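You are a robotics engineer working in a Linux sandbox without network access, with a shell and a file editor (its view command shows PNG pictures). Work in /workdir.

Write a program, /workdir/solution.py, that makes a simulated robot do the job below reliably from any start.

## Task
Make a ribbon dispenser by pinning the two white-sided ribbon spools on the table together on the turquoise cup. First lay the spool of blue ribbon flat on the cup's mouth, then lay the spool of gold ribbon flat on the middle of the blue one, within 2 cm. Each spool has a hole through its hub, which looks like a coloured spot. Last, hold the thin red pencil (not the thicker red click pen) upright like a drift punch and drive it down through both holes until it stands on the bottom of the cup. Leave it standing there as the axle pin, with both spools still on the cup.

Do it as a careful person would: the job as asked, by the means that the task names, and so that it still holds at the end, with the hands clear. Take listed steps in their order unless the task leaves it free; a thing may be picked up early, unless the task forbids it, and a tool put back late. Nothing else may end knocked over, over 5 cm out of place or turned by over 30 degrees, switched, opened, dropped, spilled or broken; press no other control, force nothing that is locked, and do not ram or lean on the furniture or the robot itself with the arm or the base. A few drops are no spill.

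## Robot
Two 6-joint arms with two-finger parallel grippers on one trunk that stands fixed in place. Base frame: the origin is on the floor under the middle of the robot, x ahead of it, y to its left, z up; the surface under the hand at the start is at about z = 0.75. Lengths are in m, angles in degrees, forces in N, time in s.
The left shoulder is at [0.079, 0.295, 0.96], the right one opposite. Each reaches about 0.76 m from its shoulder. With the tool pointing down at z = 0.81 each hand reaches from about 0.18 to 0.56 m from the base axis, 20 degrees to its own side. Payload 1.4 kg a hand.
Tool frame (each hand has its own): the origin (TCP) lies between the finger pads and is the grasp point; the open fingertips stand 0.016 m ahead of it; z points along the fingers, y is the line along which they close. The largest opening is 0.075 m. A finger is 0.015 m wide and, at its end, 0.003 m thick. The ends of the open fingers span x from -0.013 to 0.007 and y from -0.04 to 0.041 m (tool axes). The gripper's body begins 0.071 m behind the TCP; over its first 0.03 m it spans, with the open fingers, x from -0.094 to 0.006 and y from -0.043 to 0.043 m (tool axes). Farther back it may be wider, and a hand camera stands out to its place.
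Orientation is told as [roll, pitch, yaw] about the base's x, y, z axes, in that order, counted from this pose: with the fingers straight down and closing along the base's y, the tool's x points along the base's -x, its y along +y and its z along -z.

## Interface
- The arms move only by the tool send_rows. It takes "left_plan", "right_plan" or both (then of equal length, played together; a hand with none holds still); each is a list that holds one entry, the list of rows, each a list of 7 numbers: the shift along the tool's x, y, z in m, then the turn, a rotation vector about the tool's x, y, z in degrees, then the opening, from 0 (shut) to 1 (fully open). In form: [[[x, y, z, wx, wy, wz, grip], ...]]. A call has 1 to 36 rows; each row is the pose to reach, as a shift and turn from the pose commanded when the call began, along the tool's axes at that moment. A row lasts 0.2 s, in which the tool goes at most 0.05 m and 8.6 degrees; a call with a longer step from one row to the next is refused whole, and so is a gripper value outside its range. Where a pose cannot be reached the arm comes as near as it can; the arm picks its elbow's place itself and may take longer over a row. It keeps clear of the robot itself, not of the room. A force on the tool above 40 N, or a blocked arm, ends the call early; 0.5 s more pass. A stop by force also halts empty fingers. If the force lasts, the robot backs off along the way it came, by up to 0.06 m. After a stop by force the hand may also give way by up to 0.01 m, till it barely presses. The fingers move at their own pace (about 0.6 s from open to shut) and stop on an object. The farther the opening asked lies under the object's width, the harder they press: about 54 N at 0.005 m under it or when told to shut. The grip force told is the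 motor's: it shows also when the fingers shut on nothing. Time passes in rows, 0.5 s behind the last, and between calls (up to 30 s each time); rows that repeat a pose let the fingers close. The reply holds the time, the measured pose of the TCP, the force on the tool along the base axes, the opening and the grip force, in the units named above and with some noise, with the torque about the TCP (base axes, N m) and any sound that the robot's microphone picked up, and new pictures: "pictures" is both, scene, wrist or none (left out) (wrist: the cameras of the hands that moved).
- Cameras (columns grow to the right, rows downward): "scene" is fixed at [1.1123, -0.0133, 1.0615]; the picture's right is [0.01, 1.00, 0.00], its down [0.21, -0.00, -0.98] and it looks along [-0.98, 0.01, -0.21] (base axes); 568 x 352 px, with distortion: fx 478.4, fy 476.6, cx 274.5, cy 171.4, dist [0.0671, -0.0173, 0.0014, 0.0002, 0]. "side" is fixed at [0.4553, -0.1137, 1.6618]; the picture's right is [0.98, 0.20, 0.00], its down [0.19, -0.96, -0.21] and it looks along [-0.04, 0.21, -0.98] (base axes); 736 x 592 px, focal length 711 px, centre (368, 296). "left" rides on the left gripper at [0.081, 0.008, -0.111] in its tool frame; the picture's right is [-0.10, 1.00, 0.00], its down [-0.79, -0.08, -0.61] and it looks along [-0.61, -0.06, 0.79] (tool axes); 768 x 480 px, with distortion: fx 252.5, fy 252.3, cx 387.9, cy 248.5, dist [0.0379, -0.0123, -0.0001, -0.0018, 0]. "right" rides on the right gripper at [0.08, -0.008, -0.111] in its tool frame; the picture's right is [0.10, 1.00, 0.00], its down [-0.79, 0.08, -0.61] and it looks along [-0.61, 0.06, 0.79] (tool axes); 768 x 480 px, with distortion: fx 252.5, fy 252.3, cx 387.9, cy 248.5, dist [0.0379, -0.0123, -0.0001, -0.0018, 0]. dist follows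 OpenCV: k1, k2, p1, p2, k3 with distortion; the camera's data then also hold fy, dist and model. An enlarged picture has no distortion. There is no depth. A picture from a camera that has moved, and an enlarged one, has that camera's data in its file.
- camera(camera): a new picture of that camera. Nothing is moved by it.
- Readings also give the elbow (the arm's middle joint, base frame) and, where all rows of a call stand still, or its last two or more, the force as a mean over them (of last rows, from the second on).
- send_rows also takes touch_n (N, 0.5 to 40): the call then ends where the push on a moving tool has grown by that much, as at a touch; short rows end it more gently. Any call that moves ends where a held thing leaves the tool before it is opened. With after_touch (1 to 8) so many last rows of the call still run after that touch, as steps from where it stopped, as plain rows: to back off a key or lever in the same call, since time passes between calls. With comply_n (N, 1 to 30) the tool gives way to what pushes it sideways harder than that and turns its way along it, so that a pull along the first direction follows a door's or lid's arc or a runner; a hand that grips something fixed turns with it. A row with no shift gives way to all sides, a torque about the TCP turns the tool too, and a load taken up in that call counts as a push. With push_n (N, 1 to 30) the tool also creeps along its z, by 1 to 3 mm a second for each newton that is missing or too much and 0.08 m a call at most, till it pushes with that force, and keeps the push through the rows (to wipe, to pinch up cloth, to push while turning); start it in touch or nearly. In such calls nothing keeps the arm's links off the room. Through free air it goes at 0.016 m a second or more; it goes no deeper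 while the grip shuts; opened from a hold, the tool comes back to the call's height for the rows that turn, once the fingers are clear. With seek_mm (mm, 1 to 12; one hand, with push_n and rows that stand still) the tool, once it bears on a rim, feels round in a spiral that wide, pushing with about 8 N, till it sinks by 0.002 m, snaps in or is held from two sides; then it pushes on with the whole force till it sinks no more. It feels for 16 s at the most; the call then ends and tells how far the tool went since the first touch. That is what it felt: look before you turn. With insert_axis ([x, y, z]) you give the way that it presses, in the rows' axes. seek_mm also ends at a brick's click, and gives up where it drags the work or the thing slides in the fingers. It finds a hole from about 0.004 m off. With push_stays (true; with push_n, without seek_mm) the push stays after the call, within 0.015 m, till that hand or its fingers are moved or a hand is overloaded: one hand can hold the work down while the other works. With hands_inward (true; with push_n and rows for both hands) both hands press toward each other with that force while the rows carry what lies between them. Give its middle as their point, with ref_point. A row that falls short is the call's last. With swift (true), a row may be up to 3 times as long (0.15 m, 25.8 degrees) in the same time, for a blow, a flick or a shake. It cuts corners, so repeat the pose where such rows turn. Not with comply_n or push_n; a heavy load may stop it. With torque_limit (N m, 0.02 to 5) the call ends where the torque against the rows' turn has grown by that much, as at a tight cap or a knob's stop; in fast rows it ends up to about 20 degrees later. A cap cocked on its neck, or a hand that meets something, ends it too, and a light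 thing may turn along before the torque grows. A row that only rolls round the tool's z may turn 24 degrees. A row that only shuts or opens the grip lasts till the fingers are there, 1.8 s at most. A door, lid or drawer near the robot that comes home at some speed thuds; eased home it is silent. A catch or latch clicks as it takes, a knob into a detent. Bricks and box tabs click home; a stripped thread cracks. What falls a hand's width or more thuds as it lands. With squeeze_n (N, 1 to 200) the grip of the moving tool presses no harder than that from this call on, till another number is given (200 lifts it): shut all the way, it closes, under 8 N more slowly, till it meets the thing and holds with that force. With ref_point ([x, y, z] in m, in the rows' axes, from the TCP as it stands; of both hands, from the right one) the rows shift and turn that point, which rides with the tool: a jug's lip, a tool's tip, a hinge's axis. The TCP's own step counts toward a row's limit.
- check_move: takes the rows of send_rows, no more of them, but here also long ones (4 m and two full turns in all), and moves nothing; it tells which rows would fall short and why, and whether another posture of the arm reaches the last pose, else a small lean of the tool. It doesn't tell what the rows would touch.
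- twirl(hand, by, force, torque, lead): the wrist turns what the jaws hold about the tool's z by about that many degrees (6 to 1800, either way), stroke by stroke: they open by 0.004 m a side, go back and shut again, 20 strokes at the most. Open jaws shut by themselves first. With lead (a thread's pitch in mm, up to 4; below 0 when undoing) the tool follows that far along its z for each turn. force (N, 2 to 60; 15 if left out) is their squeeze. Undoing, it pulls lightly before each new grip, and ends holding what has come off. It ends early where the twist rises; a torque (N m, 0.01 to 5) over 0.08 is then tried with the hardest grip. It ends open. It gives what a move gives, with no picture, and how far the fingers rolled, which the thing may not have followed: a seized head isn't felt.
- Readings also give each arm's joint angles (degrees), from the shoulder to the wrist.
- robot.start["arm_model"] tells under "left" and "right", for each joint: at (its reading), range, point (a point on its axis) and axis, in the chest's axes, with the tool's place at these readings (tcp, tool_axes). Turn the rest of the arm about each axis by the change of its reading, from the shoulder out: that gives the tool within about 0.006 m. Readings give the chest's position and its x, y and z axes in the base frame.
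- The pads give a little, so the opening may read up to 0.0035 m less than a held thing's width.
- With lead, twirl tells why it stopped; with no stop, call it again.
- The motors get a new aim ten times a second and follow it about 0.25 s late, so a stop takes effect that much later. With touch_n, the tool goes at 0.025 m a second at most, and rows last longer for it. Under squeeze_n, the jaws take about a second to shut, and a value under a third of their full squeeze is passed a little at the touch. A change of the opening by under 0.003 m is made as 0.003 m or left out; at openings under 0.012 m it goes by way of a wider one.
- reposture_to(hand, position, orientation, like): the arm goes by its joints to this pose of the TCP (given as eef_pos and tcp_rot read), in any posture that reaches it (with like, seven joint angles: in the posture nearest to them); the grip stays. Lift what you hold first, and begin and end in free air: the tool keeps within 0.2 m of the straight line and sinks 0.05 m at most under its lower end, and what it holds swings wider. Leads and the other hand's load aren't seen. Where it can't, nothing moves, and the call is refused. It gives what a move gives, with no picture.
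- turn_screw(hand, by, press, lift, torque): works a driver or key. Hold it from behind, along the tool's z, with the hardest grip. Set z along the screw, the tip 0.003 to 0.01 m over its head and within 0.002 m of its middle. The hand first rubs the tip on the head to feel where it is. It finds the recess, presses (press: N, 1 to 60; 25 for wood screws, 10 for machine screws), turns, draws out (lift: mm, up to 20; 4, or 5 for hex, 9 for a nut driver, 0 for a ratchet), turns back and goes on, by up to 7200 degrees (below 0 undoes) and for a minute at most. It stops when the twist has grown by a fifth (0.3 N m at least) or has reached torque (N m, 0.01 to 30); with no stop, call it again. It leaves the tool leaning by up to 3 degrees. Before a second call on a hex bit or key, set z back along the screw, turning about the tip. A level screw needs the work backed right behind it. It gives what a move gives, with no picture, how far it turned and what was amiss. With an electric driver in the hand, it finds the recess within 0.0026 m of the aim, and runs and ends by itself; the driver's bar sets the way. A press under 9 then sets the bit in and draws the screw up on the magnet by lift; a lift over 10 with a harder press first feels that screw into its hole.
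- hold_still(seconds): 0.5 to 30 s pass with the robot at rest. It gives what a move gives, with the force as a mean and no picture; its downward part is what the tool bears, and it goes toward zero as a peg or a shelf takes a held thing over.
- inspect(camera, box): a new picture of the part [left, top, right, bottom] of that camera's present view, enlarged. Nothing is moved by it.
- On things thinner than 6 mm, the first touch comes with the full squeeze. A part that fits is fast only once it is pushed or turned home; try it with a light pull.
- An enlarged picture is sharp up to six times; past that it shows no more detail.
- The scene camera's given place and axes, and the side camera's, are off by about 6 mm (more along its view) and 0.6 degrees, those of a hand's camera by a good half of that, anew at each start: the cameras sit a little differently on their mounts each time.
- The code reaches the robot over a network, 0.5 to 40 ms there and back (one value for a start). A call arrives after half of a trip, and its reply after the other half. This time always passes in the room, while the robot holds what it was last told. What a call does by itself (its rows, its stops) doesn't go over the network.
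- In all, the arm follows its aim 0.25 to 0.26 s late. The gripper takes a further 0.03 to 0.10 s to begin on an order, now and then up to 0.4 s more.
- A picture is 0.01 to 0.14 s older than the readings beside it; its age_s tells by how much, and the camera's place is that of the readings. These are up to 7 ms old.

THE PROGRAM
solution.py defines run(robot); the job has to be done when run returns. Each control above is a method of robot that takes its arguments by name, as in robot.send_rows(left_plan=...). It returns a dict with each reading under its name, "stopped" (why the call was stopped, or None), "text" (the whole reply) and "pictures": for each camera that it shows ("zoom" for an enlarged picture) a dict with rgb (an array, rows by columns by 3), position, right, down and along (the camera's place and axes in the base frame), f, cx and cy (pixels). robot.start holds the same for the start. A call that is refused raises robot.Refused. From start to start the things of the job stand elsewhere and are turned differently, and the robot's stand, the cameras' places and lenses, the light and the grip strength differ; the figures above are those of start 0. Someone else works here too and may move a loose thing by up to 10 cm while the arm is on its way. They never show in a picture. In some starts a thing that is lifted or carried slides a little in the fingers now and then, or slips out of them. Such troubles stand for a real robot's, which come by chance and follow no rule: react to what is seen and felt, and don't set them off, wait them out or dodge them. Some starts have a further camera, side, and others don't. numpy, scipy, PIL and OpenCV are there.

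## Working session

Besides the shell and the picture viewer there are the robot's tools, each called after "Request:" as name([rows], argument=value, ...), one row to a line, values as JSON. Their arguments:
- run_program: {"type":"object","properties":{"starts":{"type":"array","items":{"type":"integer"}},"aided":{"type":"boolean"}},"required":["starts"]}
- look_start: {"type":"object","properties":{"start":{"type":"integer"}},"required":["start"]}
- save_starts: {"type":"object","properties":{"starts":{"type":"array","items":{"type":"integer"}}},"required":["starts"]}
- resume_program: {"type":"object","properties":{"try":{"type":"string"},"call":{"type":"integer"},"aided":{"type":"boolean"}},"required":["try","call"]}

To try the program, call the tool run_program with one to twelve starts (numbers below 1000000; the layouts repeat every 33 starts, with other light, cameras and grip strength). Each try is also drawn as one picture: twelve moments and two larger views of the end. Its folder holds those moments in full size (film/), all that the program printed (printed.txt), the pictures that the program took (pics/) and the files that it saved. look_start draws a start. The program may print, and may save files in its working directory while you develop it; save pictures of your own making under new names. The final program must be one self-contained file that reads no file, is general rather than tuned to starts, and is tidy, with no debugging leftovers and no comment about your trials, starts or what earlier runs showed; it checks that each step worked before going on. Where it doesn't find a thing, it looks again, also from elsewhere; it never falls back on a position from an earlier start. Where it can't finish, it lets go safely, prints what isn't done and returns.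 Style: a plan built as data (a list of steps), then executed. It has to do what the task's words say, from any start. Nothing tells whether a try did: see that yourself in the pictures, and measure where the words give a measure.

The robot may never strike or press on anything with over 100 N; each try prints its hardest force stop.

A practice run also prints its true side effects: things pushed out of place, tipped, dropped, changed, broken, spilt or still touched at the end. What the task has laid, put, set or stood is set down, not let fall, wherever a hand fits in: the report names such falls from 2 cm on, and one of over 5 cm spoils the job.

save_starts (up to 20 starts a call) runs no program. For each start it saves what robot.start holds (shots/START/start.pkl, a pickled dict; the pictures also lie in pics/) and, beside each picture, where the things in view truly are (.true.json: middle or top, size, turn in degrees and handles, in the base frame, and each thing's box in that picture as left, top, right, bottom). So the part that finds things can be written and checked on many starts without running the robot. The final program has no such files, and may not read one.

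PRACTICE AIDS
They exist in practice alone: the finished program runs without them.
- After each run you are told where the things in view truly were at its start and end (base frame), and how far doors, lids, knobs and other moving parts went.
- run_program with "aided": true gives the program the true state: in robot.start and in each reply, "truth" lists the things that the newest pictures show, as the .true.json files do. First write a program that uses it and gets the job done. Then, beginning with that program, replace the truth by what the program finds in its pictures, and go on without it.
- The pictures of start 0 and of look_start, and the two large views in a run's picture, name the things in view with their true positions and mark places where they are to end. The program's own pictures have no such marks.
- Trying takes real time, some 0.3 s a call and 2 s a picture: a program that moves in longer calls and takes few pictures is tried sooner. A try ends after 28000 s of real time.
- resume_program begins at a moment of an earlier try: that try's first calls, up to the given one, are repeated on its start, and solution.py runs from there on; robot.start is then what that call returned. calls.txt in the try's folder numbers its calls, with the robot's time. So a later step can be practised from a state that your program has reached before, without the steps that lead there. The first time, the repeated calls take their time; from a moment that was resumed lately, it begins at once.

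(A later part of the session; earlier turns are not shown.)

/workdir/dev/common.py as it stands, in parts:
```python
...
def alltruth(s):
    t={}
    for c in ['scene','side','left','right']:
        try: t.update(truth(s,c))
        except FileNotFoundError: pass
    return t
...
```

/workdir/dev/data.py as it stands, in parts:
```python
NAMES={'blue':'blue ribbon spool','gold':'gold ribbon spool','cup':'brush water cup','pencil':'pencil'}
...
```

```bash
cd /workdir; cat src/f_plan.py src/g_job.py
```

```text
# ---------------------------------------------------------------- choosing grips, spots and paths

# A way to hold a thing: the hand's lean, its heading counted from the thing's direction, the thing in the tool frame.
Grip = namedtuple('Grip', 'name lean turn held cost')
# A hand takes a thing heading one way and brings it to a spot (None: where it belongs), heading another.
Move = namedtuple('Move', 'score hand grip take_direction spot put_direction')

DIRECTIONS = np.arange(-180., 180, 10)
# Poses that have to be free around a pick or a put, as (back, up) from it.
SPOOL_APPROACH = [(0, 0), (.02, 0), (.04, 0), (.045, .05), (.06, .12), (0, .035)]
PENCIL_APPROACH = [(0, 0), (0, .03), (.02, .07), (.06, .13)]
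DRIVING_APPROACH = [(0, 0), (.03, 0), (.07, 0), (0, .08), (0, .165)]
PENCIL_OPENING = .028
PENCIL_IN_CUP = TABLE_Z + CUP_FLOOR + PENCIL_LENGTH


def fingertip_depth(lean):
    return .016 * np.cos(np.radians(lean)) + .0055 * abs(np.sin(np.radians(lean)))


def spool_grips(name):
    """Fingers on both sides of the rim, their tips a little above the spool's underside."""
    return [Grip(name, lean, 0, Thing(np.array([.0045, 0, SPOOL_H - .0035 - fingertip_depth(lean)]) @ leaning(0, lean),
                                      UP @ leaning(0, lean)), abs(lean - 32) / 50 + .3 * (lean > 45))
            for lean in (20, 26, 32, 38, 44, 50)]


def pencil_grip(lean, from_eraser, turn=0):
    """Fingertips on the table astride the shaft; with no turn the tip points to the camera's side."""
    to_tip = -along(turn)
    eraser = (PENCIL_R - fingertip_depth(lean)) * UP - from_eraser * to_tip
    return Grip('pencil', lean, turn, Thing(eraser @ leaning(0, lean), to_tip @ leaning(0, lean)), abs(lean - 8) / 60)


DRIVING_GRIPS = [pencil_grip(lean, .022) for lean in (-8, 0, 8, 14)]
SHIFTING_GRIPS = [pencil_grip(lean, place, turn) for lean in (0, 15, 30, 45) for place in (.06, .086, .115)
                  for turn in (0, 180)]


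def direction_of(pencil):
    return heading_of(-pencil.axis)


def hand_pose(grip, at, direction, upright=False):
    """The tool's pose when the thing in this grip is at a place."""
    axes = leaning(direction + grip.turn, grip.lean + 90 * upright)
    return at - turned(axes, grip.held.at), axes


def rate(table, hand, grip, at, directions, ignore, upright=False, slack=0.):
    """Scores for working at places in directions: room in the joints and about the hand; -inf where impossible."""
    is_pencil = grip.name == 'pencil'
    approach = DRIVING_APPROACH if upright else PENCIL_APPROACH if is_pencil else SPOOL_APPROACH
    positions, axes = hand_pose(grip, at[..., None, :], directions, upright)
    q = np.array([hand.solve(positions - back * along(directions + grip.turn) + up * UP, axes) for back, up in approach])
    room = joint_room(q).min(0)
    scores, reachable = np.full(room.shape, -np.inf), room > 5 - 800 * slack
    if reachable.any():
        clear = table.clearance(hand, q[:, reachable], PENCIL_OPENING if is_pencil else FULL_OPENING,
                                ignore=(grip.name, *ignore), near_table=True).min(0)
        needed, wanted = (.004, .012) if upright else (.006, .025)
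        scores[reachable] = np.where(clear > needed - slack, np.minimum(clear / wanted, 1), -np.inf)
        scores[reachable] += .6 * np.minimum(room[reachable] / 20, 1) + room[reachable] / 600 - grip.cost
    return scores


def options(table, grips, at, directions, ignore=(), upright=False):
    """Each hand and grip that can work at a place, with its best direction there: {(hand, index): (score, direction)}."""
    found = {}
    for hand in table.hands:
        for index, grip in enumerate(grips):
            scores = rate(table, hand, grip, at, directions, ignore, upright)
            if np.isfinite(scores.max()):
                found[hand, index] = scores.max(), directions[scores.argmax()]
    return found


def free_spots(table, name):
    """Places on the mat for a thing's `at`, and in which directions it has room to lie there."""
    spots = table_grid(.03, TABLE_Z + (PENCIL_R if name == 'pencil' else SPOOL_H)).reshape(-1, 3)
    spots = spots[table.on_mat(spots)]
    if name == 'pencil':
        covered = np.linspace(0, -.9 * PENCIL_LENGTH, 7)[:, None] * along(DIRECTIONS)[:, None]
    else:
        covered = np.tile(ring(-SPOOL_H / 2 * UP, SPOOL_R, 8), (len(DIRECTIONS), 1, 1))
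    covered = spots[:, None, None] + covered
    free = table.on_mat(covered).all(2) & (table.room_at(covered, [name]).min(2) > .025)
    return spots[free.any(1)], free[free.any(1)]


def spot_scores(table, hand, grip, spots, free):
    scores = np.full(free.shape, -np.inf)
    for index in np.flatnonzero(free.any(0)):
        scores[free[:, index], index] = rate(table, hand, grip, spots[free[:, index]], DIRECTIONS[[index]], ())[:, 0]
    return scores


def best_of(found, count):
    """The best few options of each hand."""
    ranked = sorted(found, key=lambda key: -found[key][0])
    return [key for hand in dict.fromkeys(key[0] for key in ranked) for key in [k for k in ranked if k[0] is hand][:count]]


def choose_move(table, name, goal, supports):
    """The best way to bring a thing to its goal, or else to a spot from which that can be done.

    Without a goal the thing is only put out of the way.
    """
    thing, is_pencil = table.things[name], name == 'pencil'
    directions = np.array([direction_of(thing)]) if is_pencil else DIRECTIONS
    grips, shifting = (DRIVING_GRIPS, SHIFTING_GRIPS) if is_pencil else [spool_grips(name)] * 2
    beneath = under(table.things, name)
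    puts = {} if goal is None else options(table, grips, goal, DIRECTIONS, supports, is_pencil)
    takes = options(table, grips, thing.at, directions, beneath)
    moves = [Move(min(takes[key][0], puts[key][0]) + (takes[key][0] + puts[key][0]) / 20, key[0], grips[key[1]],
                  takes[key][1], None, puts[key][1]) for key in takes if key in puts]
    if puts or goal is None:
        if max((move.score for move in moves), default=0) < 1.1:
            spots, free = free_spots(table, name)
            onward = np.where(free, 1.6 if goal is None else -np.inf, -np.inf)
            for hand, index in best_of(puts, 2):
                scores = np.minimum(spot_scores(table, hand, grips[index], spots, free), puts[hand, index][0])
                onward = np.maximum(onward, scores if is_pencil else scores.max(1, keepdims=True))
            takes = options(table, shifting, thing.at, directions, beneath)
            effort = level_distance(spots, thing.at)[:, None] / 2
            effort = effort + is_pencil * np.abs((DIRECTIONS - directions[0] + 180) % 360 - 180) / 900
            for hand, index in best_of(takes, 2) if len(spots) else ():
                scores = np.minimum(spot_scores(table, hand, shifting[index], spots, free & np.isfinite(onward)), onward)
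                scores = np.minimum(scores, takes[hand, index][0]) + scores / 20 - effort - .25
                spot, direction = np.unravel_index(scores.argmax(), scores.shape)
                moves.append(Move(scores.max(), hand, shifting[index], takes[hand, index][1], spots[spot],
                                  DIRECTIONS[direction]))
    moves = [move for move in moves if np.isfinite(move.score)]
    if not moves:
        raise Setback(f'no hand has room to move the {name}')
    return max(moves, key=lambda move: move.score)


def travel(table, hand, position, axes, step=.02):
    """Go to a pose by the shortest of some paths, straight or raised, that keeps clear of everything."""
    start, goal = hand.read_joints(), hand.solve(position, axes)
    if joint_room(goal) < 0:
        raise Setback(f'the {hand.side} hand cannot reach there')

    def raised(q, height, inward):
        at, turn = hand.pose(q)
        at = at + max(height - at[2], 0) * UP - inward * along(q[0])
        return [q for q in [hand.solve(at, turn)] if joint_room(q) > 1]

    paths = [[goal]]
    for height in (.85, .89, .93, .97, 1.02, 1.08):
        for inward in (0, .07):
            up, down = raised(start, height, inward), raised(goal, height, inward)
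            paths += [up + [goal], down + [goal], up + down + [goal]]

    def cost(path):
        q = np.concatenate([np.linspace(a, b, 9) for a, b in zip([start, *path], path)])
        clear = np.minimum(table.clearance(hand, q, hand.gap(), hand.load), table.between_arms(hand, q) - .01)
        length = np.linalg.norm(np.diff(hand.pose(q)[0], axis=0), axis=1).sum()
        crowding = min(.03, clear[0], clear[-1]) - clear.min()
        return length + .02 * len(path) + 40 * max(crowding - .002, 0), clear.min() - min(0, clear[0], clear[-1])

    costs = [cost(path) for path in paths]
    best = min(range(len(paths)), key=costs.__getitem__)
    if costs[best][1] < -.004:
        raise Setback(f'no clear way for the {hand.side} hand')
    hand.follow(paths[best], step)


# ---------------------------------------------------------------- looking, taking and putting down

# Poses of the left hand as (position, heading, lean); the right hand's are their mirror images.
PARK = ((.33, .36, 1.02), 0, 20)
VIEWPOINTS = [((.36, .27, 1.02), -22, 15), ((.42, .05, 1.02), -12, 26), ((.50, .17, 1.02), -32, 32)]
FURTHER_VIEWPOINTS = [((.31, .14, .99), -50, 10), ((.36, .34, 1.), 30, 18), ((.44, .05, 1.), -70, 35),
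                      ((.54, .22, 1.), 15, 38)]
SQUEEZE = 30
GAP_WHEN_HOLDING = {'blue': (.058, .073), 'gold': (.058, .073), 'pencil': (.003, .0105)}


def lies_on(things, name, support, within=.009):
    if name not in things or support not in things:
        return False
    spool, base = things[name], things[support]
    return (level_distance(spool.at, base.at) < within and abs(spool.at[2] - base.at[2] - SPOOL_H) < .008
            and angle_between(spool.axis, UP) < 6)


class Job:
    """The two hands, and what they can do with any of the things."""

    def __init__(self, robot):
        self.robot = robot
        self.hands = [Hand(robot, side) for side in ('right', 'left')]
        self.table = Table(self.hands)
        self.things = self.table.things
        self.unsure = {'cup', 'blue', 'gold', 'pencil'}
        self.mapped = False

    def other(self, hand):
        return self.hands[hand is self.hands[0]]

    def go_to_viewpoint(self, hand, viewpoint):
        (x, y, z), heading, lean = viewpoint
        mirror = 1 if hand.side == 'left' else -1
        position = np.array([x, mirror * y, z])
        if np.linalg.norm(hand.pose()[0] - position) > .04:
            travel(self.table, hand, position, leaning(mirror * heading, lean), .03)

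    def back_off(self, hand):
        while hand.way_out:
            hand.settle(*hand.way_out.pop(0), within=.004, tries=2)

    def park(self, hand):
        self.back_off(hand)
        self.go_to_viewpoint(hand, PARK)

    def look(self, hand):
        """Take in all that a hand's camera shows; returns the view and the joint readings that go with it."""
        view, q = hand.wide_view()
        found = find_spools(view)
        top = next((name for name in found if found[name].at[2] > TABLE_Z + CUP_H + .008), None)
        if top is None:
            found.update(find_cup(view))
        elif top in self.unsure or top not in self.things or abs(found[top].at[2] - self.things[top].at[2]) > .02:
            self.assume_pile(top, found[top])
        self.table.note(hand, q, view, found)
        pencil = find_pencil(view)
        self.things.update(pencil)
        self.unsure -= {*found, *pencil}
        return view, q

    def assume_pile(self, name, top):
        """A spool up on the cup hides what is under it: that is taken to be in line until it is measured."""
        on_other = top.at[2] > TABLE_Z + CUP_H + 1.5 * SPOOL_H
        pile = [name, *(spool for spool in RIBBON_R if on_other and spool != name), 'cup']
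        for index, each in enumerate(pile):
            self.table.forget(each)
            self.things[each] = Thing(top.at - index * SPOOL_H * UP, UP, 0)
        self.unsure -= set(pile)

    def survey(self):
        """Look from one viewpoint after the other until everything is found."""
        shots = []
        for viewpoints in (VIEWPOINTS, FURTHER_VIEWPOINTS):
            for hand in self.hands:
                for viewpoint in viewpoints:
                    if self.unsure or not self.mapped:
                        self.park(self.other(hand))
                        self.go_to_viewpoint(hand, viewpoint)
                        shots.append((hand, *self.look(hand)))
            if not self.mapped:
                self.table.map_clutter(shots)
                self.mapped = True
        while self.unsure:
            self.table.forget(self.unsure.pop())

    def measure(self, hand, names, calibrate=False):
        """Measure spools or the cup, the topmost first, in one enlarged picture."""
        held = hand.load and hand.load.name
        guesses = {name: hand.in_world(hand.load.held) if name == held else self.things[name] for name in names}
        picture, q = hand.take(np.concatenate([outline(name, guess) + shift for name, guess in guesses.items()
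                                               for shift in ring(0, .006, 4)]))
        view, found = View(picture, hand.camera_pose(q)), {}
        for name, guess in guesses.items():
            found[name] = fit_body(view, BODIES[name], guess, .004, .007, 1.5)
            if found[name].quality < .38:
                raise Setback(f'the {name} is not where it should be')
            view.hide(outline(name, found[name]))
        if held in found:
            hand.load = hand.load._replace(held=hand.in_tool(found.pop(held)))
        if calibrate:
            self.table.note(hand, q, view, found)
        else:
            self.table.update(found)

    def pose_for(self, grip, thing, direction, back=0., up=0.):
        """The tool's pose with a thing so gripped, or that far back and up from it."""
        _, axes = hand_pose(grip, thing.at, direction)
        axes = turn_between(axes @ grip.held.axis, thing.axis) @ axes
        return thing.at - axes @ grip.held.at - back * along(direction + grip.turn) + up * UP, axes

    def look_before_taking(self, move, expected):
        """See that the thing is still where the move was planned for, with room about it."""
        name = move.grip.name
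        view, _ = self.look(move.hand)
        thing = self.things[name]
        if name == 'pencil':
            thing = self.things[name] = refine_pencil(view, thing) or thing
        direction = direction_of(thing) if name == 'pencil' else move.take_direction
        score = rate(self.table, move.hand, move.grip, thing.at, np.array([direction]), under(self.things, name), slack=.003)
        if np.linalg.norm(thing.at - expected.at) > .025 or angle_between(thing.axis, expected.axis) > 15 or np.isinf(score[0]):
            raise Replan(f'things about the {name} are not as they were')

    def close_on(self, hand, grip):
        hand.grip(0, squeeze_n=SQUEEZE)
        hand.load = grip
        self.check_hold(hand)
        self.table.forget(grip.name)

    def holds(self, hand):
        return hand.load and GAP_WHEN_HOLDING[hand.load.name][0] < hand.gap() < GAP_WHEN_HOLDING[hand.load.name][1]

    def check_hold(self, hand):
        if not self.holds(hand):
            raise Setback(f'the {hand.load.name} is not in the {hand.side} hand')

    def let_go(self, hand, opening):
        self.things[hand.load.name] = hand.in_world(hand.load.held)
        hand.load = None
        hand.grip(opening)

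    def take(self, move):
        hand = move.hand
        self.park(self.other(hand))
        if hand.opening != FULL_OPENING:
            hand.grip(FULL_OPENING)
        (self.take_pencil if move.grip.name == 'pencil' else self.take_spool)(move)
        self.back_off(hand)
        self.check_hold(hand)

    def take_spool(self, move):
        """Slide the open fingers in from behind, for they are barely wider than the spool."""
        hand, grip, name = move.hand, move.grip, move.grip.name
        expected = self.things[name]

        def pose(back, up):
            return self.pose_for(grip, self.things[name], move.take_direction, back, up)

        travel(self.table, hand, *pose(.06, .12))
        self.look_before_taking(move, expected)
        hand.settle(*pose(.045, .05), within=.004, step=.015, tries=2)
        self.look_before_taking(move, expected)
        self.measure(hand, [name], calibrate=True)
        hand.way_out = [pose(.04, .04)]
        for _ in range(3):
            hand.settle(*pose(.04, 0))
            self.measure(hand, [name])
            hand.settle(*pose(0, 0), within=.0015, tries=3)
            self.measure(hand, [name])
            if np.linalg.norm(hand.in_tool(self.things[name]).at - grip.held.at) < .004:
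                lifted = pose(0, .035)
                self.close_on(hand, grip._replace(held=hand.in_tool(self.things[name])))
                hand.way_out = [lifted]
                return
        raise Setback(f'the {name} spool does not come between the fingers')

    def take_pencil(self, move):
        hand, grip = move.hand, move.grip
        expected = self.things['pencil']

        def pose(back, up):
            return self.pose_for(grip, self.things['pencil'], direction_of(self.things['pencil']), back, up)

        travel(self.table, hand, *pose(.06, .13))
        self.look_before_taking(move, expected)
        hand.opening = PENCIL_OPENING
        for up in (.05, .018):
            hand.settle(*pose(0, up), within=.002, step=.015, tries=3)
            hand.way_out = [pose(0, .05)]
            picture, q = hand.take(outline('pencil', self.things['pencil']))
            pencil = refine_pencil(View(picture, hand.camera_pose(q)), self.things['pencil'])
            if pencil is None:
                raise Setback('the pencil is not where it should be')
            self.things['pencil'] = pencil
        hand.touch_down(*pose(0, 0))
        self.close_on(hand, grip)

    def put_down(self, hand, spot, direction):
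        """Set what a hand holds down on the mat."""
        is_pencil = hand.load.name == 'pencil'
        there = Thing(spot, -along(direction) if is_pencil else UP)
        travel(self.table, hand, *self.pose_for(hand.load, there, direction, up=.035))
        if not is_pencil:
            self.measure(hand, [hand.load.name])
        self.check_hold(hand)
        hand.way_out = [self.pose_for(hand.load, there, direction, 0 if is_pencil else .03, .04)]
        hand.touch_down(*self.pose_for(hand.load, there, direction))
        self.let_go(hand, PENCIL_OPENING if is_pencil else FULL_OPENING)
        self.back_off(hand)

    def put_anywhere(self, hand):
        """Set what a hand holds down on the nearest free spot."""
        spots, free = free_spots(self.table, hand.load.name)
        scores = spot_scores(self.table, hand, hand.load, spots, free)
        scores = np.minimum(scores, 1.3) + scores / 20 - level_distance(spots, hand.pose()[0])[:, None]
        if not np.isfinite(scores).any():
            raise Setback(f'no room to put the {hand.load.name} down')
        spot, direction = np.unravel_index(scores.argmax(), scores.shape)
        self.put_down(hand, spots[spot], DIRECTIONS[direction])

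    def fetch(self, name, goal, supports=()):
        """Take a thing for its goal and return the move; None if it had to be shifted on the table first."""
        move = choose_move(self.table, name, goal, supports)
        self.take(move)
        if move.spot is None:
            return move
        self.put_down(move.hand, move.spot, move.put_direction)
        return None

    def recover(self):
        """Free the hands after a setback, and doubt all that was known about the things."""
        self.unsure = {'cup', 'blue', 'gold', 'pencil'}
        for hand in self.hands:
            if hand.opening == 0 and not self.holds(hand):
                hand.load = None
                hand.grip(FULL_OPENING)
            self.back_off(hand)
            if hand.load:
                self.park(self.other(hand))
                self.put_anywhere(hand)
```

```bash
cd /workdir; cat src/h_steps.py dev/dbg.py dev/ed.py
```

```text
# ---------------------------------------------------------------- the steps of the job

def hover_over(job, hand, support, direction):
    """Bring the held spool over its support, following that if it has been moved; returns the hand's direction."""
    name = hand.load.name
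    for _ in range(4):
        goal = job.things[support].at + SPOOL_H * UP
        scores = rate(job.table, hand, hand.load, goal, DIRECTIONS, ('cup', support), slack=.003)
        if not np.isfinite(scores).any():
            raise Setback(f'no room to bring the {name} spool over the {support}')
        direction = DIRECTIONS[(scores + .1 * (DIRECTIONS == direction)).argmax()]
        travel(job.table, hand, *job.pose_for(hand.load, Thing(goal, UP), direction, up=.035))
        job.check_hold(hand)
        job.look(hand)
        if level_distance(job.things[support].at, goal) < .015:
            return direction
    raise Setback(f'the {support} does not stay in place')


def lay_spool(job, name, support):
    things = job.things
    for other in RIBBON_R:
        if other not in (name, support) and other in things and {name, support} & set(under(things, other)):
            job.fetch(other, None)
            return
    move = job.fetch(name, things[support].at + SPOOL_H * UP, ('cup', support))
    if move is None:
        return
    hand = move.hand
    direction = hover_over(job, hand, support, move.put_direction)
    job.measure(hand, [name, support], calibrate=True)

    def pose(back, up):
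        return job.pose_for(grip, Thing(things[support].at + SPOOL_H * UP, UP), direction, back, up)

    for _ in range(4):
        for up in (.008, 0):
            grip = hand.load
            hand.way_out = [pose(0, .035)]
            hand.settle(*pose(0, up), within=.001 if up else .002, tries=4 if up else 2)
            job.check_hold(hand)
            job.measure(hand, [name, support])
        miss = hand.in_world(hand.load.held).at - things[support].at - SPOOL_H * UP
        if np.hypot(*miss[:2]) < .003 and miss[2] < .003:
            break
    else:
        raise Setback(f'the {name} spool does not come to lie on the {support}')
    hand.way_out = [pose(.025, .025), pose(.045, .05)]
    job.let_go(hand, FULL_OPENING)
    job.back_off(hand)
    job.measure(hand, [name, support])


def watching_directions(job, watcher, driver):
    """Directions from which the free hand can watch the pencil; first the one most across the scene camera's."""
    hub = job.things['gold'].at
    q = watcher.solve(*watching_pose(hub, DIRECTIONS))
    usable = joint_room(q) > 5
    usable[usable] = np.minimum(job.table.clearance(watcher, q[usable], FULL_OPENING),
                                job.table.between_arms(watcher, q[usable])) > .015
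    if driver.load:
        usable &= along(DIRECTIONS) @ driver.pose()[1][:, 2] < .35
    if not usable.any():
        raise Setback('the pile cannot be watched')
    across = np.abs(np.sin(np.radians(DIRECTIONS - heading_of(hub - job.robot.start['pictures']['scene']['position']))))
    first = DIRECTIONS[np.where(usable, np.minimum(across, .9) + joint_room(q) / 200, -1).argmax()]
    return [first, DIRECTIONS[np.where(usable, np.abs(np.sin(np.radians(DIRECTIONS - first))), -1).argmax()]]


def watching_pose(hub, direction):
    return hub - .1 * along(direction) + .095 * UP, leaning(direction, 45)


def sight_shaft(view, hub, shortest):
    """The camera's place and the ends of the red shaft, all counted from the gold hub as this picture shows it."""
    gold = fit_body(view, BODIES['gold'], Thing(hub, UP), .008, .008, 1)
    shaft = upright_shaft(view, gold.at, shortest) if gold.quality > .45 else None
    return shaft and np.array([view.origin, *shaft]) - gold.at


def locate_shaft(job, watcher, directions, shortest=.025):
    """The lower and upper end of the red shaft, counted from the gold hub, by crossing two views of it."""
    hub = job.things['gold'].at
    region = np.concatenate([ring(hub + height * UP, .05, 8) for height in (-.03, .12)])
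    sights = []
    for eye in ('hand', 'scene', 'hand from elsewhere'):
        if eye == 'scene':
            box = box_around(View(job.robot.start['pictures']['scene']), region, 6)
            view = View(job.robot.inspect(camera='scene', box=box)['pictures']['zoom'])
        else:
            if eye != 'hand':
                directions.reverse()
                travel(job.table, watcher, *watching_pose(hub, directions[0]))
            picture, q = watcher.take(region)
            view = View(picture, watcher.camera_pose(q))
        sights += [sight for sight in [sight_shaft(view, hub, shortest)] if sight is not None]
        if len(sights) < 2:
            continue
        eyes, lows, highs = np.moveaxis(sights, 1, 0)
        normals = unit(np.cross(lows - eyes, highs - eyes))
        if np.linalg.svd(normals[:, :2])[1].min() > .35:
            heights = np.array([0, .1])
            places = np.linalg.lstsq(normals[:, :2], np.sum(normals * eyes, 1)[:, None] - normals[:, 2:] * heights,
                                     rcond=None)[0]
            foot, head = np.c_[places.T, heights]
            return [crossing(foot, unit(head - foot), eyes[0], unit(end - eyes[0])) for end in (lows[0], highs[0])]
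    raise Setback('the pencil cannot be made out over the spools')


def crossing(point, direction, eye, ray):
    """The point of a line that a ray comes nearest to."""
    return point + direction * np.linalg.lstsq(np.c_[direction, -ray], eye - point, rcond=None)[0][0]


def watch_pile(job, watcher):
    """Bring the free hand to where it sees the pile well, and measure the pile."""
    for _ in range(3):
        hub = job.things['gold'].at
        directions = watching_directions(job, watcher, job.other(watcher))
        travel(job.table, watcher, *watching_pose(hub, directions[0]))
        job.look(watcher)
        if level_distance(job.things['gold'].at, hub) < .02:
            break
    job.measure(watcher, ['gold', 'blue', 'cup'])
    if not (lies_on(job.things, 'gold', 'blue') and lies_on(job.things, 'blue', 'cup', .012)):
        raise Setback('the spools do not lie in line on the cup')
    return directions


def note_standing_pencil(job, watcher, directions):
    low, high = locate_shaft(job, watcher, directions, shortest=.01)
    down = unit(low - high)
    job.things['pencil'] = Thing(job.things['gold'].at + high - PENCIL_CAP * down, down)


def drive_pencil(job, name, support):
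    things = job.things
    move = job.fetch(name, np.r_[things[support].at[:2], PENCIL_IN_CUP])
    if move is None:
        return
    hand, watcher, held = move.hand, job.other(move.hand), move.grip.held
    hub = things[support].at
    floor = -(CUP_H + 2 * SPOOL_H - CUP_FLOOR)

    def pose(tip_height):
        axes = hand_pose(move.grip, hub, move.put_direction, upright=True)[1]
        axes = turn_between(axes @ held.axis, -UP) @ axes
        return hub + (tip_height + PENCIL_LENGTH) * UP - axes @ held.at, axes

    travel(job.table, hand, *pose(.035))
    job.check_hold(hand)
    directions = watch_pile(job, watcher)
    if level_distance(things[support].at, hub) > .02:
        raise Setback('the pile has been moved')
    between_holes = (things['blue'].at - things[support].at) * [.5, .5, 0]
    height = .035
    for next_height in (.01, -.035, -.08, floor + .012):
        for _ in range(4):
            job.check_hold(hand)
            low, high = locate_shaft(job, watcher, directions)
            down, believed = unit(low - high), hand.in_world(held)
            gripped = believed.at + PENCIL_CAP * believed.axis
            over_hub = low + down * (gripped[2] - hub[2] - low[2]) / down[2]
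            hub = gripped - over_hub + between_holes
            tip = low + (PENCIL_LENGTH - PENCIL_CAP - PENCIL_PAINT) * down
            length = np.linalg.norm(tip - over_hub) if height > 0 else np.linalg.norm(believed.at + PENCIL_LENGTH * believed.axis - gripped)
            held = hand.in_tool(Thing(gripped + (length - PENCIL_LENGTH) * down, down))
            hand.load = hand.load._replace(held=held)
            at_hole = low - down * low[2] / down[2]
            if level_distance(at_hole, between_holes) < .002 and angle_between(down, -UP) < 1.5:
                break
            hand.settle(*pose(height))
        else:
            raise Setback('the pencil does not come into line with the holes')
        hand.way_out = [pose(.035)]
        for height in np.linspace(height, next_height, int((height - next_height) / .012) + 2)[1:]:
            if hand.nudge(*pose(height)) > .006:
                raise Setback('the pencil meets something on its way down')
    if not hand.touch_down(*pose(floor), beyond=.011):
        raise Setback('the pencil does not reach the bottom of the cup')
    job.check_hold(hand)
    position, axes = hand.pose()
    hand.way_out = [(position - .07 * along(move.put_direction) + .01 * UP, axes)]
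    job.let_go(hand, .04)
    del things[name]
    job.back_off(hand)
    job.measure(watcher, ['gold', 'blue', 'cup'])
    note_standing_pencil(job, watcher, directions)


def stands_in(things, name, support):
    if name not in things or support not in things or things[name].axis[2] > -.9:
        return False
    pencil, hub = things[name], things[support].at
    at_hub = pencil.at + pencil.axis * (hub[2] - pencil.at[2]) / pencil.axis[2]
    sticking_out = PENCIL_LENGTH + CUP_FLOOR - CUP_H - 2 * SPOOL_H
    return level_distance(at_hub, hub) < HUB_R and abs(pencil.at[2] - hub[2] - sticking_out) < .008


# ---------------------------------------------------------------- the plan

Step = namedtuple('Step', 'title action is_done thing support')

PLAN = [Step('lay the blue spool on the cup', lay_spool, lies_on, 'blue', 'cup'),
        Step('lay the gold spool on the blue one', lay_spool, lies_on, 'gold', 'blue'),
        Step('drive the pencil down through both hubs', drive_pencil, stands_in, 'pencil', 'gold')]
MOST_ROUNDS, MOST_SETBACKS = 30, 3


def run(robot):
    job = Job(robot)

    def steps_left():
        return [step for step in PLAN if not step.is_done(job.things, step.thing, step.support)]

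    setbacks, upset = 0, False
    for _ in range(MOST_ROUNDS):
        try:
            if upset:
                job.recover()
                upset = False
            job.survey()
            if not steps_left() or setbacks >= MOST_SETBACKS:
                break
            step = steps_left()[0]
            if not {step.thing, step.support} <= set(job.things):
                raise Setback(f'cannot find all that is needed to {step.title}')
            step.action(job, step.thing, step.support)
        except Replan as change:
            print(change)
        except (Setback, robot.Refused) as trouble:
            print(trouble)
            setbacks, upset = setbacks + 1, True
            if setbacks > MOST_SETBACKS:
                break
    for hand in job.hands:
        job.park(hand)
    for step in steps_left():
        print('Not done:', step.title)


# ======== development logging (not part of the final program)
import pickle as _pk, os as _os
np.set_printoptions(precision=1,suppress=True,linewidth=170)
_F=open('trace.txt','w');_J=[];_T={};_LOG=[];_N=[0]
_NAMES={'blue ribbon spool':'blue','gold ribbon spool':'gold','brush water cup':'cup','pencil':'pencil'}
def _p(*a):
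    print('%6.1f'%max(h.reply['time_s'] for h in _J[0].hands),'#%d'%_N[0],*a,file=_F,flush=True)
def _i(v): return str(np.round(np.array(v)*1e3).astype(int).tolist()).replace(' ','')
def _t(t): return f"{t.at*1e3} tilt {np.degrees(t.axis[:2])} q{t.quality:.2f}"
def _tr(*names): return ' '.join(f"TRUE {n} {_i(_T[n]['centre'])} y{_T[n]['yaw']:.0f} t{_T[n].get('tilt')}" for n in names if n in _T)
class _Rob:
    def __init__(s,r): s.r=r; s.Refused=r.Refused; s.start=r.start; s.see(r.start)
    def see(s,rep):
        tr=rep.get('truth') or []
        if isinstance(tr,dict): tr=tr.get('things',tr)
        for x in tr:
            if isinstance(x,dict) and x.get('name') in _NAMES:
                k=_NAMES[x['name']]
                if k in _T and _J and not any(h.load and h.load.name==k for h in _J[0].hands) and np.linalg.norm(np.subtract(x['centre'],_T[k]['centre']))>.004: _p('!! MOVED',k,_i(_T[k]['centre']),_i(x['centre']))
                _T[k]=x
    def __getattr__(s,n):
        def f(**k):
            _N[0]+=1; rep=getattr(s.r,n)(**k); s.see(rep)
            if rep.get('stopped') and _J: _p('STOP',rep['stopped'])
            return rep
        return f
_run=run
def run(robot):
    try: _run(_Rob(robot))
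    finally: _pk.dump(_LOG,open('log.pkl','wb'))
def _wrap(owner,name,after):
    get,put=(owner.__getitem__,owner.__setitem__) if isinstance(owner,dict) else (lambda n:getattr(owner,n),lambda n,v:setattr(owner,n,v))
    try: f=get(name)
    except (KeyError,AttributeError): return
    def g(*a,**k):
        try: r=f(*a,**k)
        except Exception as e:
            if _J: _p(name,'raised',repr(e)[:150])
            raise
        try: after(r,*a,**k)
        except Exception as e: print('dbg',name,repr(e),file=_F)
        return r
    put(name,g)
_wrap(Job,'__init__',lambda r,j,robot:_J.append(j))
_wrap(Job,'look',lambda r,j,h:_p('look',h.side,*[k+_i(v.at) for k,v in j.things.items()],'unsure' if j.unsure else '',*j.unsure,'off',h.offset))
_wrap(Job,'measure',lambda r,j,h,names,*x,**k:_p('measure',h.side,*[n+(' HELD '+_t(h.in_world(h.load.held))+f' tool {h.load.held.at*1e3} gap {h.gap()}' if h.load and h.load.name==n else ' '+_t(j.things[n])) for n in names],_tr(*names)))
_wrap(Job,'close_on',lambda r,j,h,g:_p('closed',g.name,h.gap(),h.reply[h.side+'_grasp_force']))
_wrap(Job,'let_go',lambda r,j,h,*o,**k:_p('let go'))
_wrap(Hand,'nudge',lambda r,h,p,a:_p('  nudge',_i(p),'err',(h.pose()[0]-p)*1e3,'F',h.reply[h.side+'_force']))
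_wrap(Hand,'settle',lambda r,h,p,a,*x,**k:_p('  settle',_i(p),'err',(h.pose()[0]-p)*1e3,'%.1f'%np.linalg.norm(rotvec(a.T@h.pose()[1]))))
_wrap(Hand,'take',lambda r,h,around=None:_LOG.append(dict(call=_N[0],side=h.side,q=r[1],offset=h.offset.copy(),mount=h.mount,zoom=around is not None,gap=h.gap(),truth=dict(_T),load=h.load and (h.load.name,tuple(h.load.held)),things={k:tuple(v) for k,v in (_J[0].things if _J else {}).items()},position=r[0]['position'])))
_wrap(globals(),'choose_move',lambda m,t,n,*a:_p('MOVE',n,'%.2f'%m.score,m.hand.side,'lean',m.grip.lean,'turn',m.grip.turn,'take %.0f'%m.take_direction,'spot',None if m.spot is None else _i(m.spot),'put',m.put_direction))
_wrap(globals(),'travel',lambda r,t,h,p,a,*x:_p('  travel',h.side,_i(p),'err',(h.pose()[0]-p)*1e3))
_wrap(globals(),'locate_shaft',lambda r,j,w,d,**k:_p('shaft',r[0]*1e3,r[1]*1e3,'dir',d,_tr('pencil','gold')))
_wrap(globals(),'refine_pencil',lambda r,v,p:_p('pencil',r and _t(r),_tr('pencil')))
def _save(r,t,shots):
    _pk.dump(dict(shots=[(h.side,np.uint8(np.clip(v.rgb,0,255)),q) for h,v,q in shots],hands={h.side:(h.offset,h.mount) for h in t.hands},things={k:tuple(v) for k,v in t.things.items()},
      lens={h.side:{k:v for k,v in h.robot.start['pictures'][h.side].items() if k!='rgb'} for h in t.hands},clutter=t.to_clutter,mat=t.mat),open('survey.pkl','wb'))
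_wrap(Table,'map_clutter',_save)
def sub(f,a,b,new):
    f='/workdir/src/'+f; s=open(f).read(); i=s.index(a); j=s.index(b,i) if b else len(s); open(f,'w').write(s[:i]+new+s[j:])
def rep(f,a,b):
    f='/workdir/src/'+f; s=open(f).read(); assert s.count(a)==1,(s.count(a),a); open(f,'w').write(s.replace(a,b))
```

```bash
cd /workdir; cat dev/t16.py dev/sv.py dev/lib.py dev/data.py dev/logs.py dev/t9.py; ls runs | tail -30
```

```text
__name__='x';exec(open('/workdir/dev/sv.py').read());exec(open('/workdir/dev/data.py').read())
class R: pass
def carve(self, views, TOL=.007,STOL=.016):
        free, taken = np.zeros((2, *self.voxels.shape[:3]), int)
        pale = np.zeros(self.mat.shape, bool)
        for view, doubt in views:
            red, green, blue = np.moveaxis(np.log((view.rgb + 4) / mat_colour(view)), -1, 0)
            like_mat = (green > -.65) & (np.abs(red - blue) < .22)
            bare = like_mat | ((red > -1.1) & (red - blue > .3))
            for name, thing in self.things.items():
                view.hide(np.concatenate([outline(name, thing) + shift for shift in ring(0, doubt, 6)]))
            odd = np.uint8(~bare) & view.usable
            _, labels, stats, _ = cv2.connectedComponentsWithStats(odd)
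            odd &= stats[labels, cv2.CC_STAT_AREA] > 150
            pixels = view.pixels(self.voxels)
            margin = doubt * view.focal[0] / np.maximum((self.voxels - view.origin) @ view.axes[:, 2], .02)
            to_odd, to_hidden = (sample(cv2.distanceTransform(mask, cv2.DIST_L2, 3), pixels) for mask in (1 - odd, view.usable))
            free += np.minimum(to_odd, to_hidden) > margin
            taken += (to_odd <= margin) & view.shows(pixels)
            pale |= view.shows(pixels[:, :, 0]) & (sample(np.float32(like_mat), pixels[:, :, 0]) > .5)
        solid = (taken >= 2) & (free == 0)
        solid[:, :, :3] = solid[:, :, 3:4]
        solid &= np.cumsum(~solid, 2) < 3
        solid = np.logical_or.accumulate(solid[:, :, ::-1], 2)[:, :, ::-1]
        return solid,pale
ims=[]
for d in sorted(glob.glob('runs/014_start*')):
    s=int(d.split('start')[1]); S=pickle.load(open(d+'/survey.pkl','rb')); T=alltruth(s%33); K=8
    r=R(); r.start=load(s); job=Job(r); H={h.side:h for h in job.hands}
    for k,(o,m) in S['hands'].items(): H[k].offset,H[k].mount=o,m
    job.things.update({k:Thing(*v) for k,v in S['things'].items()})
    views=[]
    for side,rgb,q in S['shots']:
        v=View(dict(S['lens'][side],rgb=rgb),H[side].camera_pose(q)); v.rgb=np.float32(rgb); p,A=H[side].pose(q)
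        for part in [*finger_outline(.072),np.array([(x, y, -.066) for x in (-.4, .006) for y in (-.07, .07)])]: v.hide(p+part@A.T)
        views.append((v,.007))
    views.append((View(r.start['pictures']['scene']),.018))
    solid,pale=carve(job.table,views)
    D=(distance_transform_edt(~solid)-.5)*VOXEL
    S['clutter']=D; pickle.dump(S,open('/tmp/survey.pkl','wb')); _,im=show_survey('/tmp'); job.table.to_clutter=D; job.things.clear()
    P=lambda p:(int(((p[1]-WORK_LOW[1])/.01+.5)*K),int(((p[0]-WORK_LOW[0])/.01+.5)*K)); out=[]
    for n,v in T.items():
        if 'handles' in v and 'album' in n and 'tag' not in n:
            p=np.array(v['pivot']);h=np.array(v['handles'][0]); e=p+(h-p)*1.08; cv2.line(im,P(p),P(e),(0,160,0),1)
            out.append([job.table.room_at(np.r_[e[:2],z][None])[0]*1e3 for z in (.8,.87)])
    print(s,np.round(out).ravel())
    ims.append(im)
mont(ims,'view/a.png',3,660,420)
import sys; sys.path.insert(0,'/workdir/dev')
exec(open('/workdir/dev/lib.py').read())
def show_survey(d):
    S=pickle.load(open(d+'/survey.pkl','rb'))
    h=(S['clutter']<0).sum(2); m=S['mat']
    im=np.zeros(m.shape+(3,),np.uint8)+60; im[m>0]=(200,200,200)
    im[h>0]=np.stack([np.clip(100+h*8,0,255),np.clip(h*12-60,0,255),0*h],-1)[h>0]
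    K=8; im=cv2.resize(im,None,fx=K,fy=K,interpolation=cv2.INTER_NEAREST)
    P=lambda p:(int(((p[1]-WORK_LOW[1])/.01+.5)*K),int(((p[0]-WORK_LOW[0])/.01+.5)*K))
    for k,(at,ax,q) in S['things'].items():
        if k=='pencil': cv2.line(im,P(at),P(at+.172*ax),(255,0,0),3)
        else: cv2.circle(im,P(at),int(3.6*K),{'blue':(0,0,255),'gold':(200,170,0),'cup':(0,200,200)}[k],2)
    for i in range(0,h.shape[0],3):
        for j in range(0,h.shape[1],3):
            if h[i:i+3,j:j+3].max()>0: cv2.putText(im,str(h[i:i+3,j:j+3].max()),(j*K+2,i*K+16),0,.35,(255,255,255),1)
    return S,im
if __name__=='__main__':
    S,im=show_survey(sys.argv[1])
    mont([s[1] for s in S['shots']]+[im,sys.argv[1]+'/pics/000_scene.png'],'/workdir/view/a.png',3,640,400)
import glob,os
for _f in sorted(glob.glob('/workdir/src/*.py')): exec(compile(open(_f).read(),_f,'exec'))
from common import load,truth,alltruth
from mont import mont
import pickle,json,time
np.set_printoptions(precision=2,suppress=True,linewidth=170)
def readpic(f):
    from PIL import Image
    p=json.load(open(f[:-4]+'.json'));p['rgb']=np.array(Image.open(f).convert('RGB'));return p
def nominal(st,side,pic=None):
    p=np.array(st[side+'_eef_pos']);R=rot('xyz',st[side+'_tcp_rot'])@FINGERS_DOWN
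    o,A=picture_pose(pic or st['pictures'][side]);return R.T@(o-p),R.T@A
NAMES={'blue':'blue ribbon spool','gold':'gold ribbon spool','cup':'brush water cup','pencil':'pencil'}
def true_things(T):
    o={}
    for k,n in NAMES.items():
        if n in T:
            c=np.array(T[n]['centre'],float)
            o[k]=c+{'cup':.0425*UP,'pencil':-.086*along(T[n]['yaw'])}.get(k,.012*UP)
    return o
def wide_pictures():
    for s in range(20):
        st=load(s)
        for side in('left','right'): yield f's{s}{side[0]}',st['pictures'][side],true_things(alltruth(s))
    for r in (2,8):
        for i,e in enumerate(pickle.load(open(f'runs/005_start{r}/log.pkl','rb'))): yield f'r{r}_{i}',e['r']['pictures'][e['side']],true_things(alltruth(r))
import sys; sys.path.insert(0,'/workdir/dev')
exec(open('/workdir/dev/lib.py').read())
def entries(d):
    """log entries of a dev run, each with its picture file and calibrated view"""
    L=pickle.load(open(d+'/log.pkl','rb')); files=[f for f in sorted(glob.glob(d+'/pics/*.png')) if not os.path.basename(f).startswith('000')]
    J=[json.load(open(f[:-4]+'.json')) for f in files]; k=0
    for e in L:
        while np.linalg.norm(np.subtract(J[k]['position'],e['position']))>2e-4 or ('zoom' in files[k])!=e['zoom']: k+=1
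        e['file']=files[k];k+=1
        e['pose']=forward(e['side'],e['q']+e['offset']); p,A=e['pose']; e['cam']=(p+A@e['mount'][0],A@e['mount'][1])
        yield e
def true_top(e,k):
    t=e['truth'][k]; c=np.array(t['centre'])
    return c+{'cup':.0425*UP,'pencil':-.086*along(t['yaw'])}.get(k,.012*UP)
def overlay(view,items,rgb=None):
    im=np.uint8(np.clip(view.rgb if rgb is None else rgb,0,255)).copy()
    for name,t,col in items:
        for p in view.pixels(body_edges(BODIES[name],t.at,t.axis,view.origin)[0]): cv2.circle(im,(int(p[0]*8+.5),int(p[1]*8+.5)),8,col,-1,cv2.LINE_AA,3)
    return im
# offline planner test on the saved layouts with true things and a crude album
import sys; sys.path.insert(0,'/workdir/dev')
exec(open('/workdir/dev/lib.py').read())
exec(open('/workdir/dev/data.py').read())
class R: pass
def world(s):
    r=R(); r.start=load(s); job=Job(r); T=alltruth(s); t=job.table
    for k,n in NAMES.items():
        if n not in T: return None
        c=np.array(T[n]['centre'],float)
        job.things[k]=Thing(c-.086*along(T[n]['yaw']),along(T[n]['yaw'])) if k=='pencil' else Thing(np.r_[c[:2],TABLE_Z+(CUP_H if k=='cup' else SPOOL_H)],UP)
    solid=np.zeros(t.voxels.shape[:3],bool); V=t.voxels
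    for n,v in T.items():
        if 'pivot' in v and 'album' in n:
            p=np.array(v['pivot']);d=unit((np.array(v['centre'])-p)*[1,1,0])
            run=np.clip((V-p)@d,0,.15); solid|=(level_distance(V,p+run[...,None]*d)<.012)&(V[...,2]<.89)
    t.to_clutter=(distance_transform_edt(~solid)-.5)*VOXEL if solid.any() else t.to_clutter
    t.mat=np.uint8((V[:,:,0,0]>.31)&(V[:,:,0,0]<.66)&(V[:,:,0,1]>-.17)&(V[:,:,0,1]<.38))
    return job
if __name__=='__main__':
  for s in map(int,sys.argv[1:]):
    job=world(s)
    if not job: print(s,'incomplete');continue
    th=job.things; print(s,{k:(v.at[:2]*1e3).round().astype(int).tolist() for k,v in th.items()})
    for name,sup in (('blue','cup'),('gold','blue'),('pencil','gold')):
        for it in range(4):
            t0=time.time()
            goal=np.r_[th[sup].at[:2],PENCIL_IN_CUP] if name=='pencil' else th[sup].at+SPOOL_H*UP
            try: m=choose_move(job.table,name,goal,() if name=='pencil' else ('cup',sup))
            except Setback as e: print('   ',e); th[name]=Thing(goal,UP); break
            print('   ',name,'%.2f'%m.score,m.hand.side,'lean',m.grip.lean,'turn',m.grip.turn,'take %.0f'%m.take_direction,'spot',None if m.spot is None else m.spot[:2],'put',m.put_direction,'%.1fs'%(time.time()-t0))
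            if m.spot is None: th[name]=Thing(goal,UP);break
            th[name]=Thing(m.spot,-along(m.put_direction) if name=='pencil' else UP)
002_start0
003_start2
003_start8
004_start2
004_start8
005_start2
005_start8
006_start17
007_start17
008_start17
009_start0
009_start17
010_start0
011_start1
012_start1
013_start1
014_start0
014_start2
014_start3
014_start4
014_start5
014_start6
015_start2
```

View /workdir/start0/pics/000_scene.png

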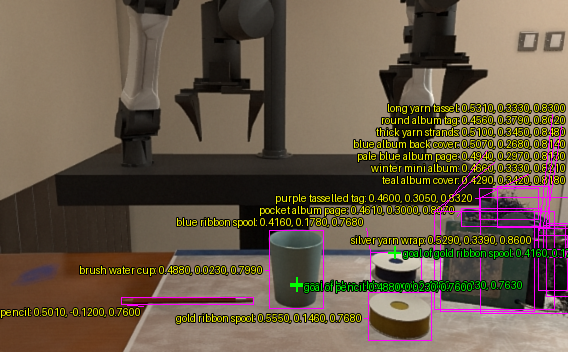

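View /workdir/start0/pics/000_side.png

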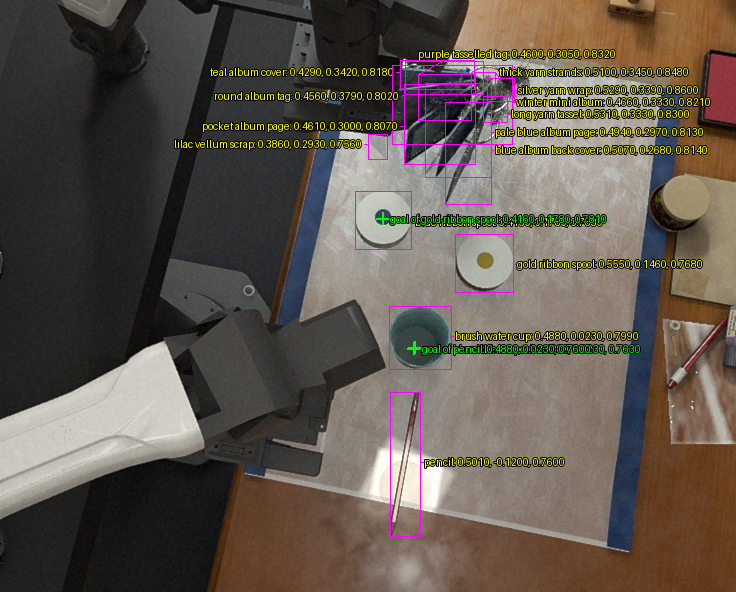

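```bash
cd /workdir; python3 dev/t16.py; python3 - <<'E'
exec(open('/workdir/dev/sv.py').read().replace("__name__=='__main__'","False"))
for s in range(20):
    T=alltruth(s)
    print(s,{k:np.round(np.array(T[n]['centre'][:2])*1e3).astype(int).tolist() for k,n in NAMES.items() if n in T} if 'NAMES' in globals() else {n[:6]:np.round(np.array(T[n]['centre'][:2])*1e3).astype(int).tolist() for n in ('blue ribbon spool','gold ribbon spool','brush water cup','pencil','winter mini album','blue album back cover') if n in T})
print(list(alltruth(0)))
E
```

```text
0 [18. 18.  3.  3. -4. -4.  6.  6.]
2 [ 4.  9.  3.  3.  4.  4. 17. 18.]
3 [ 9. 10. 35. 35. 13. 25. 17. 18.]
4 [ 3. 13. 18. 19. 26. 26. 16. 16.]
5 [ 6.  7.  3.  3. -4. -4.  9. 10.]
6 [ 9.  9.  9. 10. 16. 16. -2. -2.]
0 {'blue r': [416, 178], 'gold r': [555, 146], 'brush ': [488, 23], 'pencil': [501, -120], 'winter': [466, 333], 'blue a': [507, 268]}
1 {'blue r': [317, 105], 'gold r': [558, 143], 'brush ': [520, -40], 'pencil': [451, -120], 'winter': [416, 333], 'blue a': [457, 268]}
2 {'blue r': [354, 16], 'gold r': [543, 125], 'brush ': [450, 0], 'pencil': [451, -120], 'winter': [416, 333], 'blue a': [457, 268]}
3 {'blue r': [411, 61], 'gold r': [655, -27], 'brush ': [450, -50], 'pencil': [451, -170], 'winter': [416, 283], 'blue a': [457, 218]}
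4 {'blue r': [395, 171], 'gold r': [610, 128], 'brush ': [467, 28], 'pencil': [501, -120], 'winter': [466, 333], 'blue a': [507, 268]}
5 {'blue r': [430, 151], 'gold r': [566, 31], 'brush ': [450, 0], 'pencil': [451, -120], 'winter': [416, 333], 'blue a': [457, 268]}
6 {'blue r': [345, 90], 'gold r': [554, 124], 'brush ': [413, -54], 'pencil': [501, -120], 'winter': [466, 333], 'blue a': [507, 268]}
7 {'blue r': [381, 24], 'gold r': [591, 118], 'brush ': [479, -22], 'pencil': [501, -170], 'winter': [466, 283], 'blue a': [507, 218]}
8 {'blue r': [369, 59], 'gold r': [607, 28], 'brush ': [415, -38], 'pencil': [501, -120], 'winter': [466, 333], 'blue a': [507, 268]}
9 {'blue r': [381, 140], 'gold r': [569, 192], 'brush ': [402, 38], 'pencil': [501, -70], 'winter': [466, 383], 'blue a': [507, 318]}
10 {'blue r': [340, 94], 'gold r': [577, 164], 'brush ': [537, 7], 'pencil': [451, -70], 'winter': [416, 383], 'blue a': [457, 318]}
11 {'blue r': [430, 32], 'gold r': [660, 17], 'brush ': [630, -110], 'pencil': [551, -170], 'winter': [516, 283], 'blue a': [557, 218]}
12 {'blue r': [421, 168], 'gold r': [589, 161], 'brush ': [560, -28], 'pencil': [451, -70], 'winter': [416, 383], 'blue a': [457, 318]}
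13 {'blue r': [467, 118], 'gold r': [616, 103], 'brush ': [585, -99], 'pencil': [501, -120], 'winter': [466, 333]}
14 {'blue r': [397, 153], 'gold r': [620, 175], 'brush ': [550, 0], 'pencil': [551, -120], 'winter': [516, 333], 'blue a': [557, 268]}
15 {'blue r': [452, 149], 'gold r': [625, 26], 'brush ': [500, 0], 'pencil': [501, -120], 'winter': [466, 333], 'blue a': [507, 268]}
16 {'blue r': [479, 100], 'gold r': [604, 47], 'brush ': [509, -21], 'pencil': [451, -120], 'winter': [416, 333]}
17 {'blue r': [370, 110], 'gold r': [545, 161], 'brush ': [450, 0], 'pencil': [451, -120], 'winter': [416, 333], 'blue a': [457, 268]}
18 {'blue r': [407, 90], 'gold r': [609, 112], 'brush ': [461, -41], 'pencil': [551, -120], 'winter': [516, 333], 'blue a': [557, 268]}
19 {'blue r': [505, 47], 'gold r': [649, 122], 'brush ': [565, -78], 'pencil': [501, -170], 'winter': [466, 283]}
['blue ribbon spool', 'brush water cup', 'gold ribbon spool', 'pencil', 'water cup', 'purple tasselled tag', 'teal album cover', 'winter mini album', 'pocket album page', 'lilac vellum scrap', 'pale blue album page', 'blue album back cover', 'thick yarn strands', 'silver yarn wrap', 'round album tag', 'long yarn tassel']
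```

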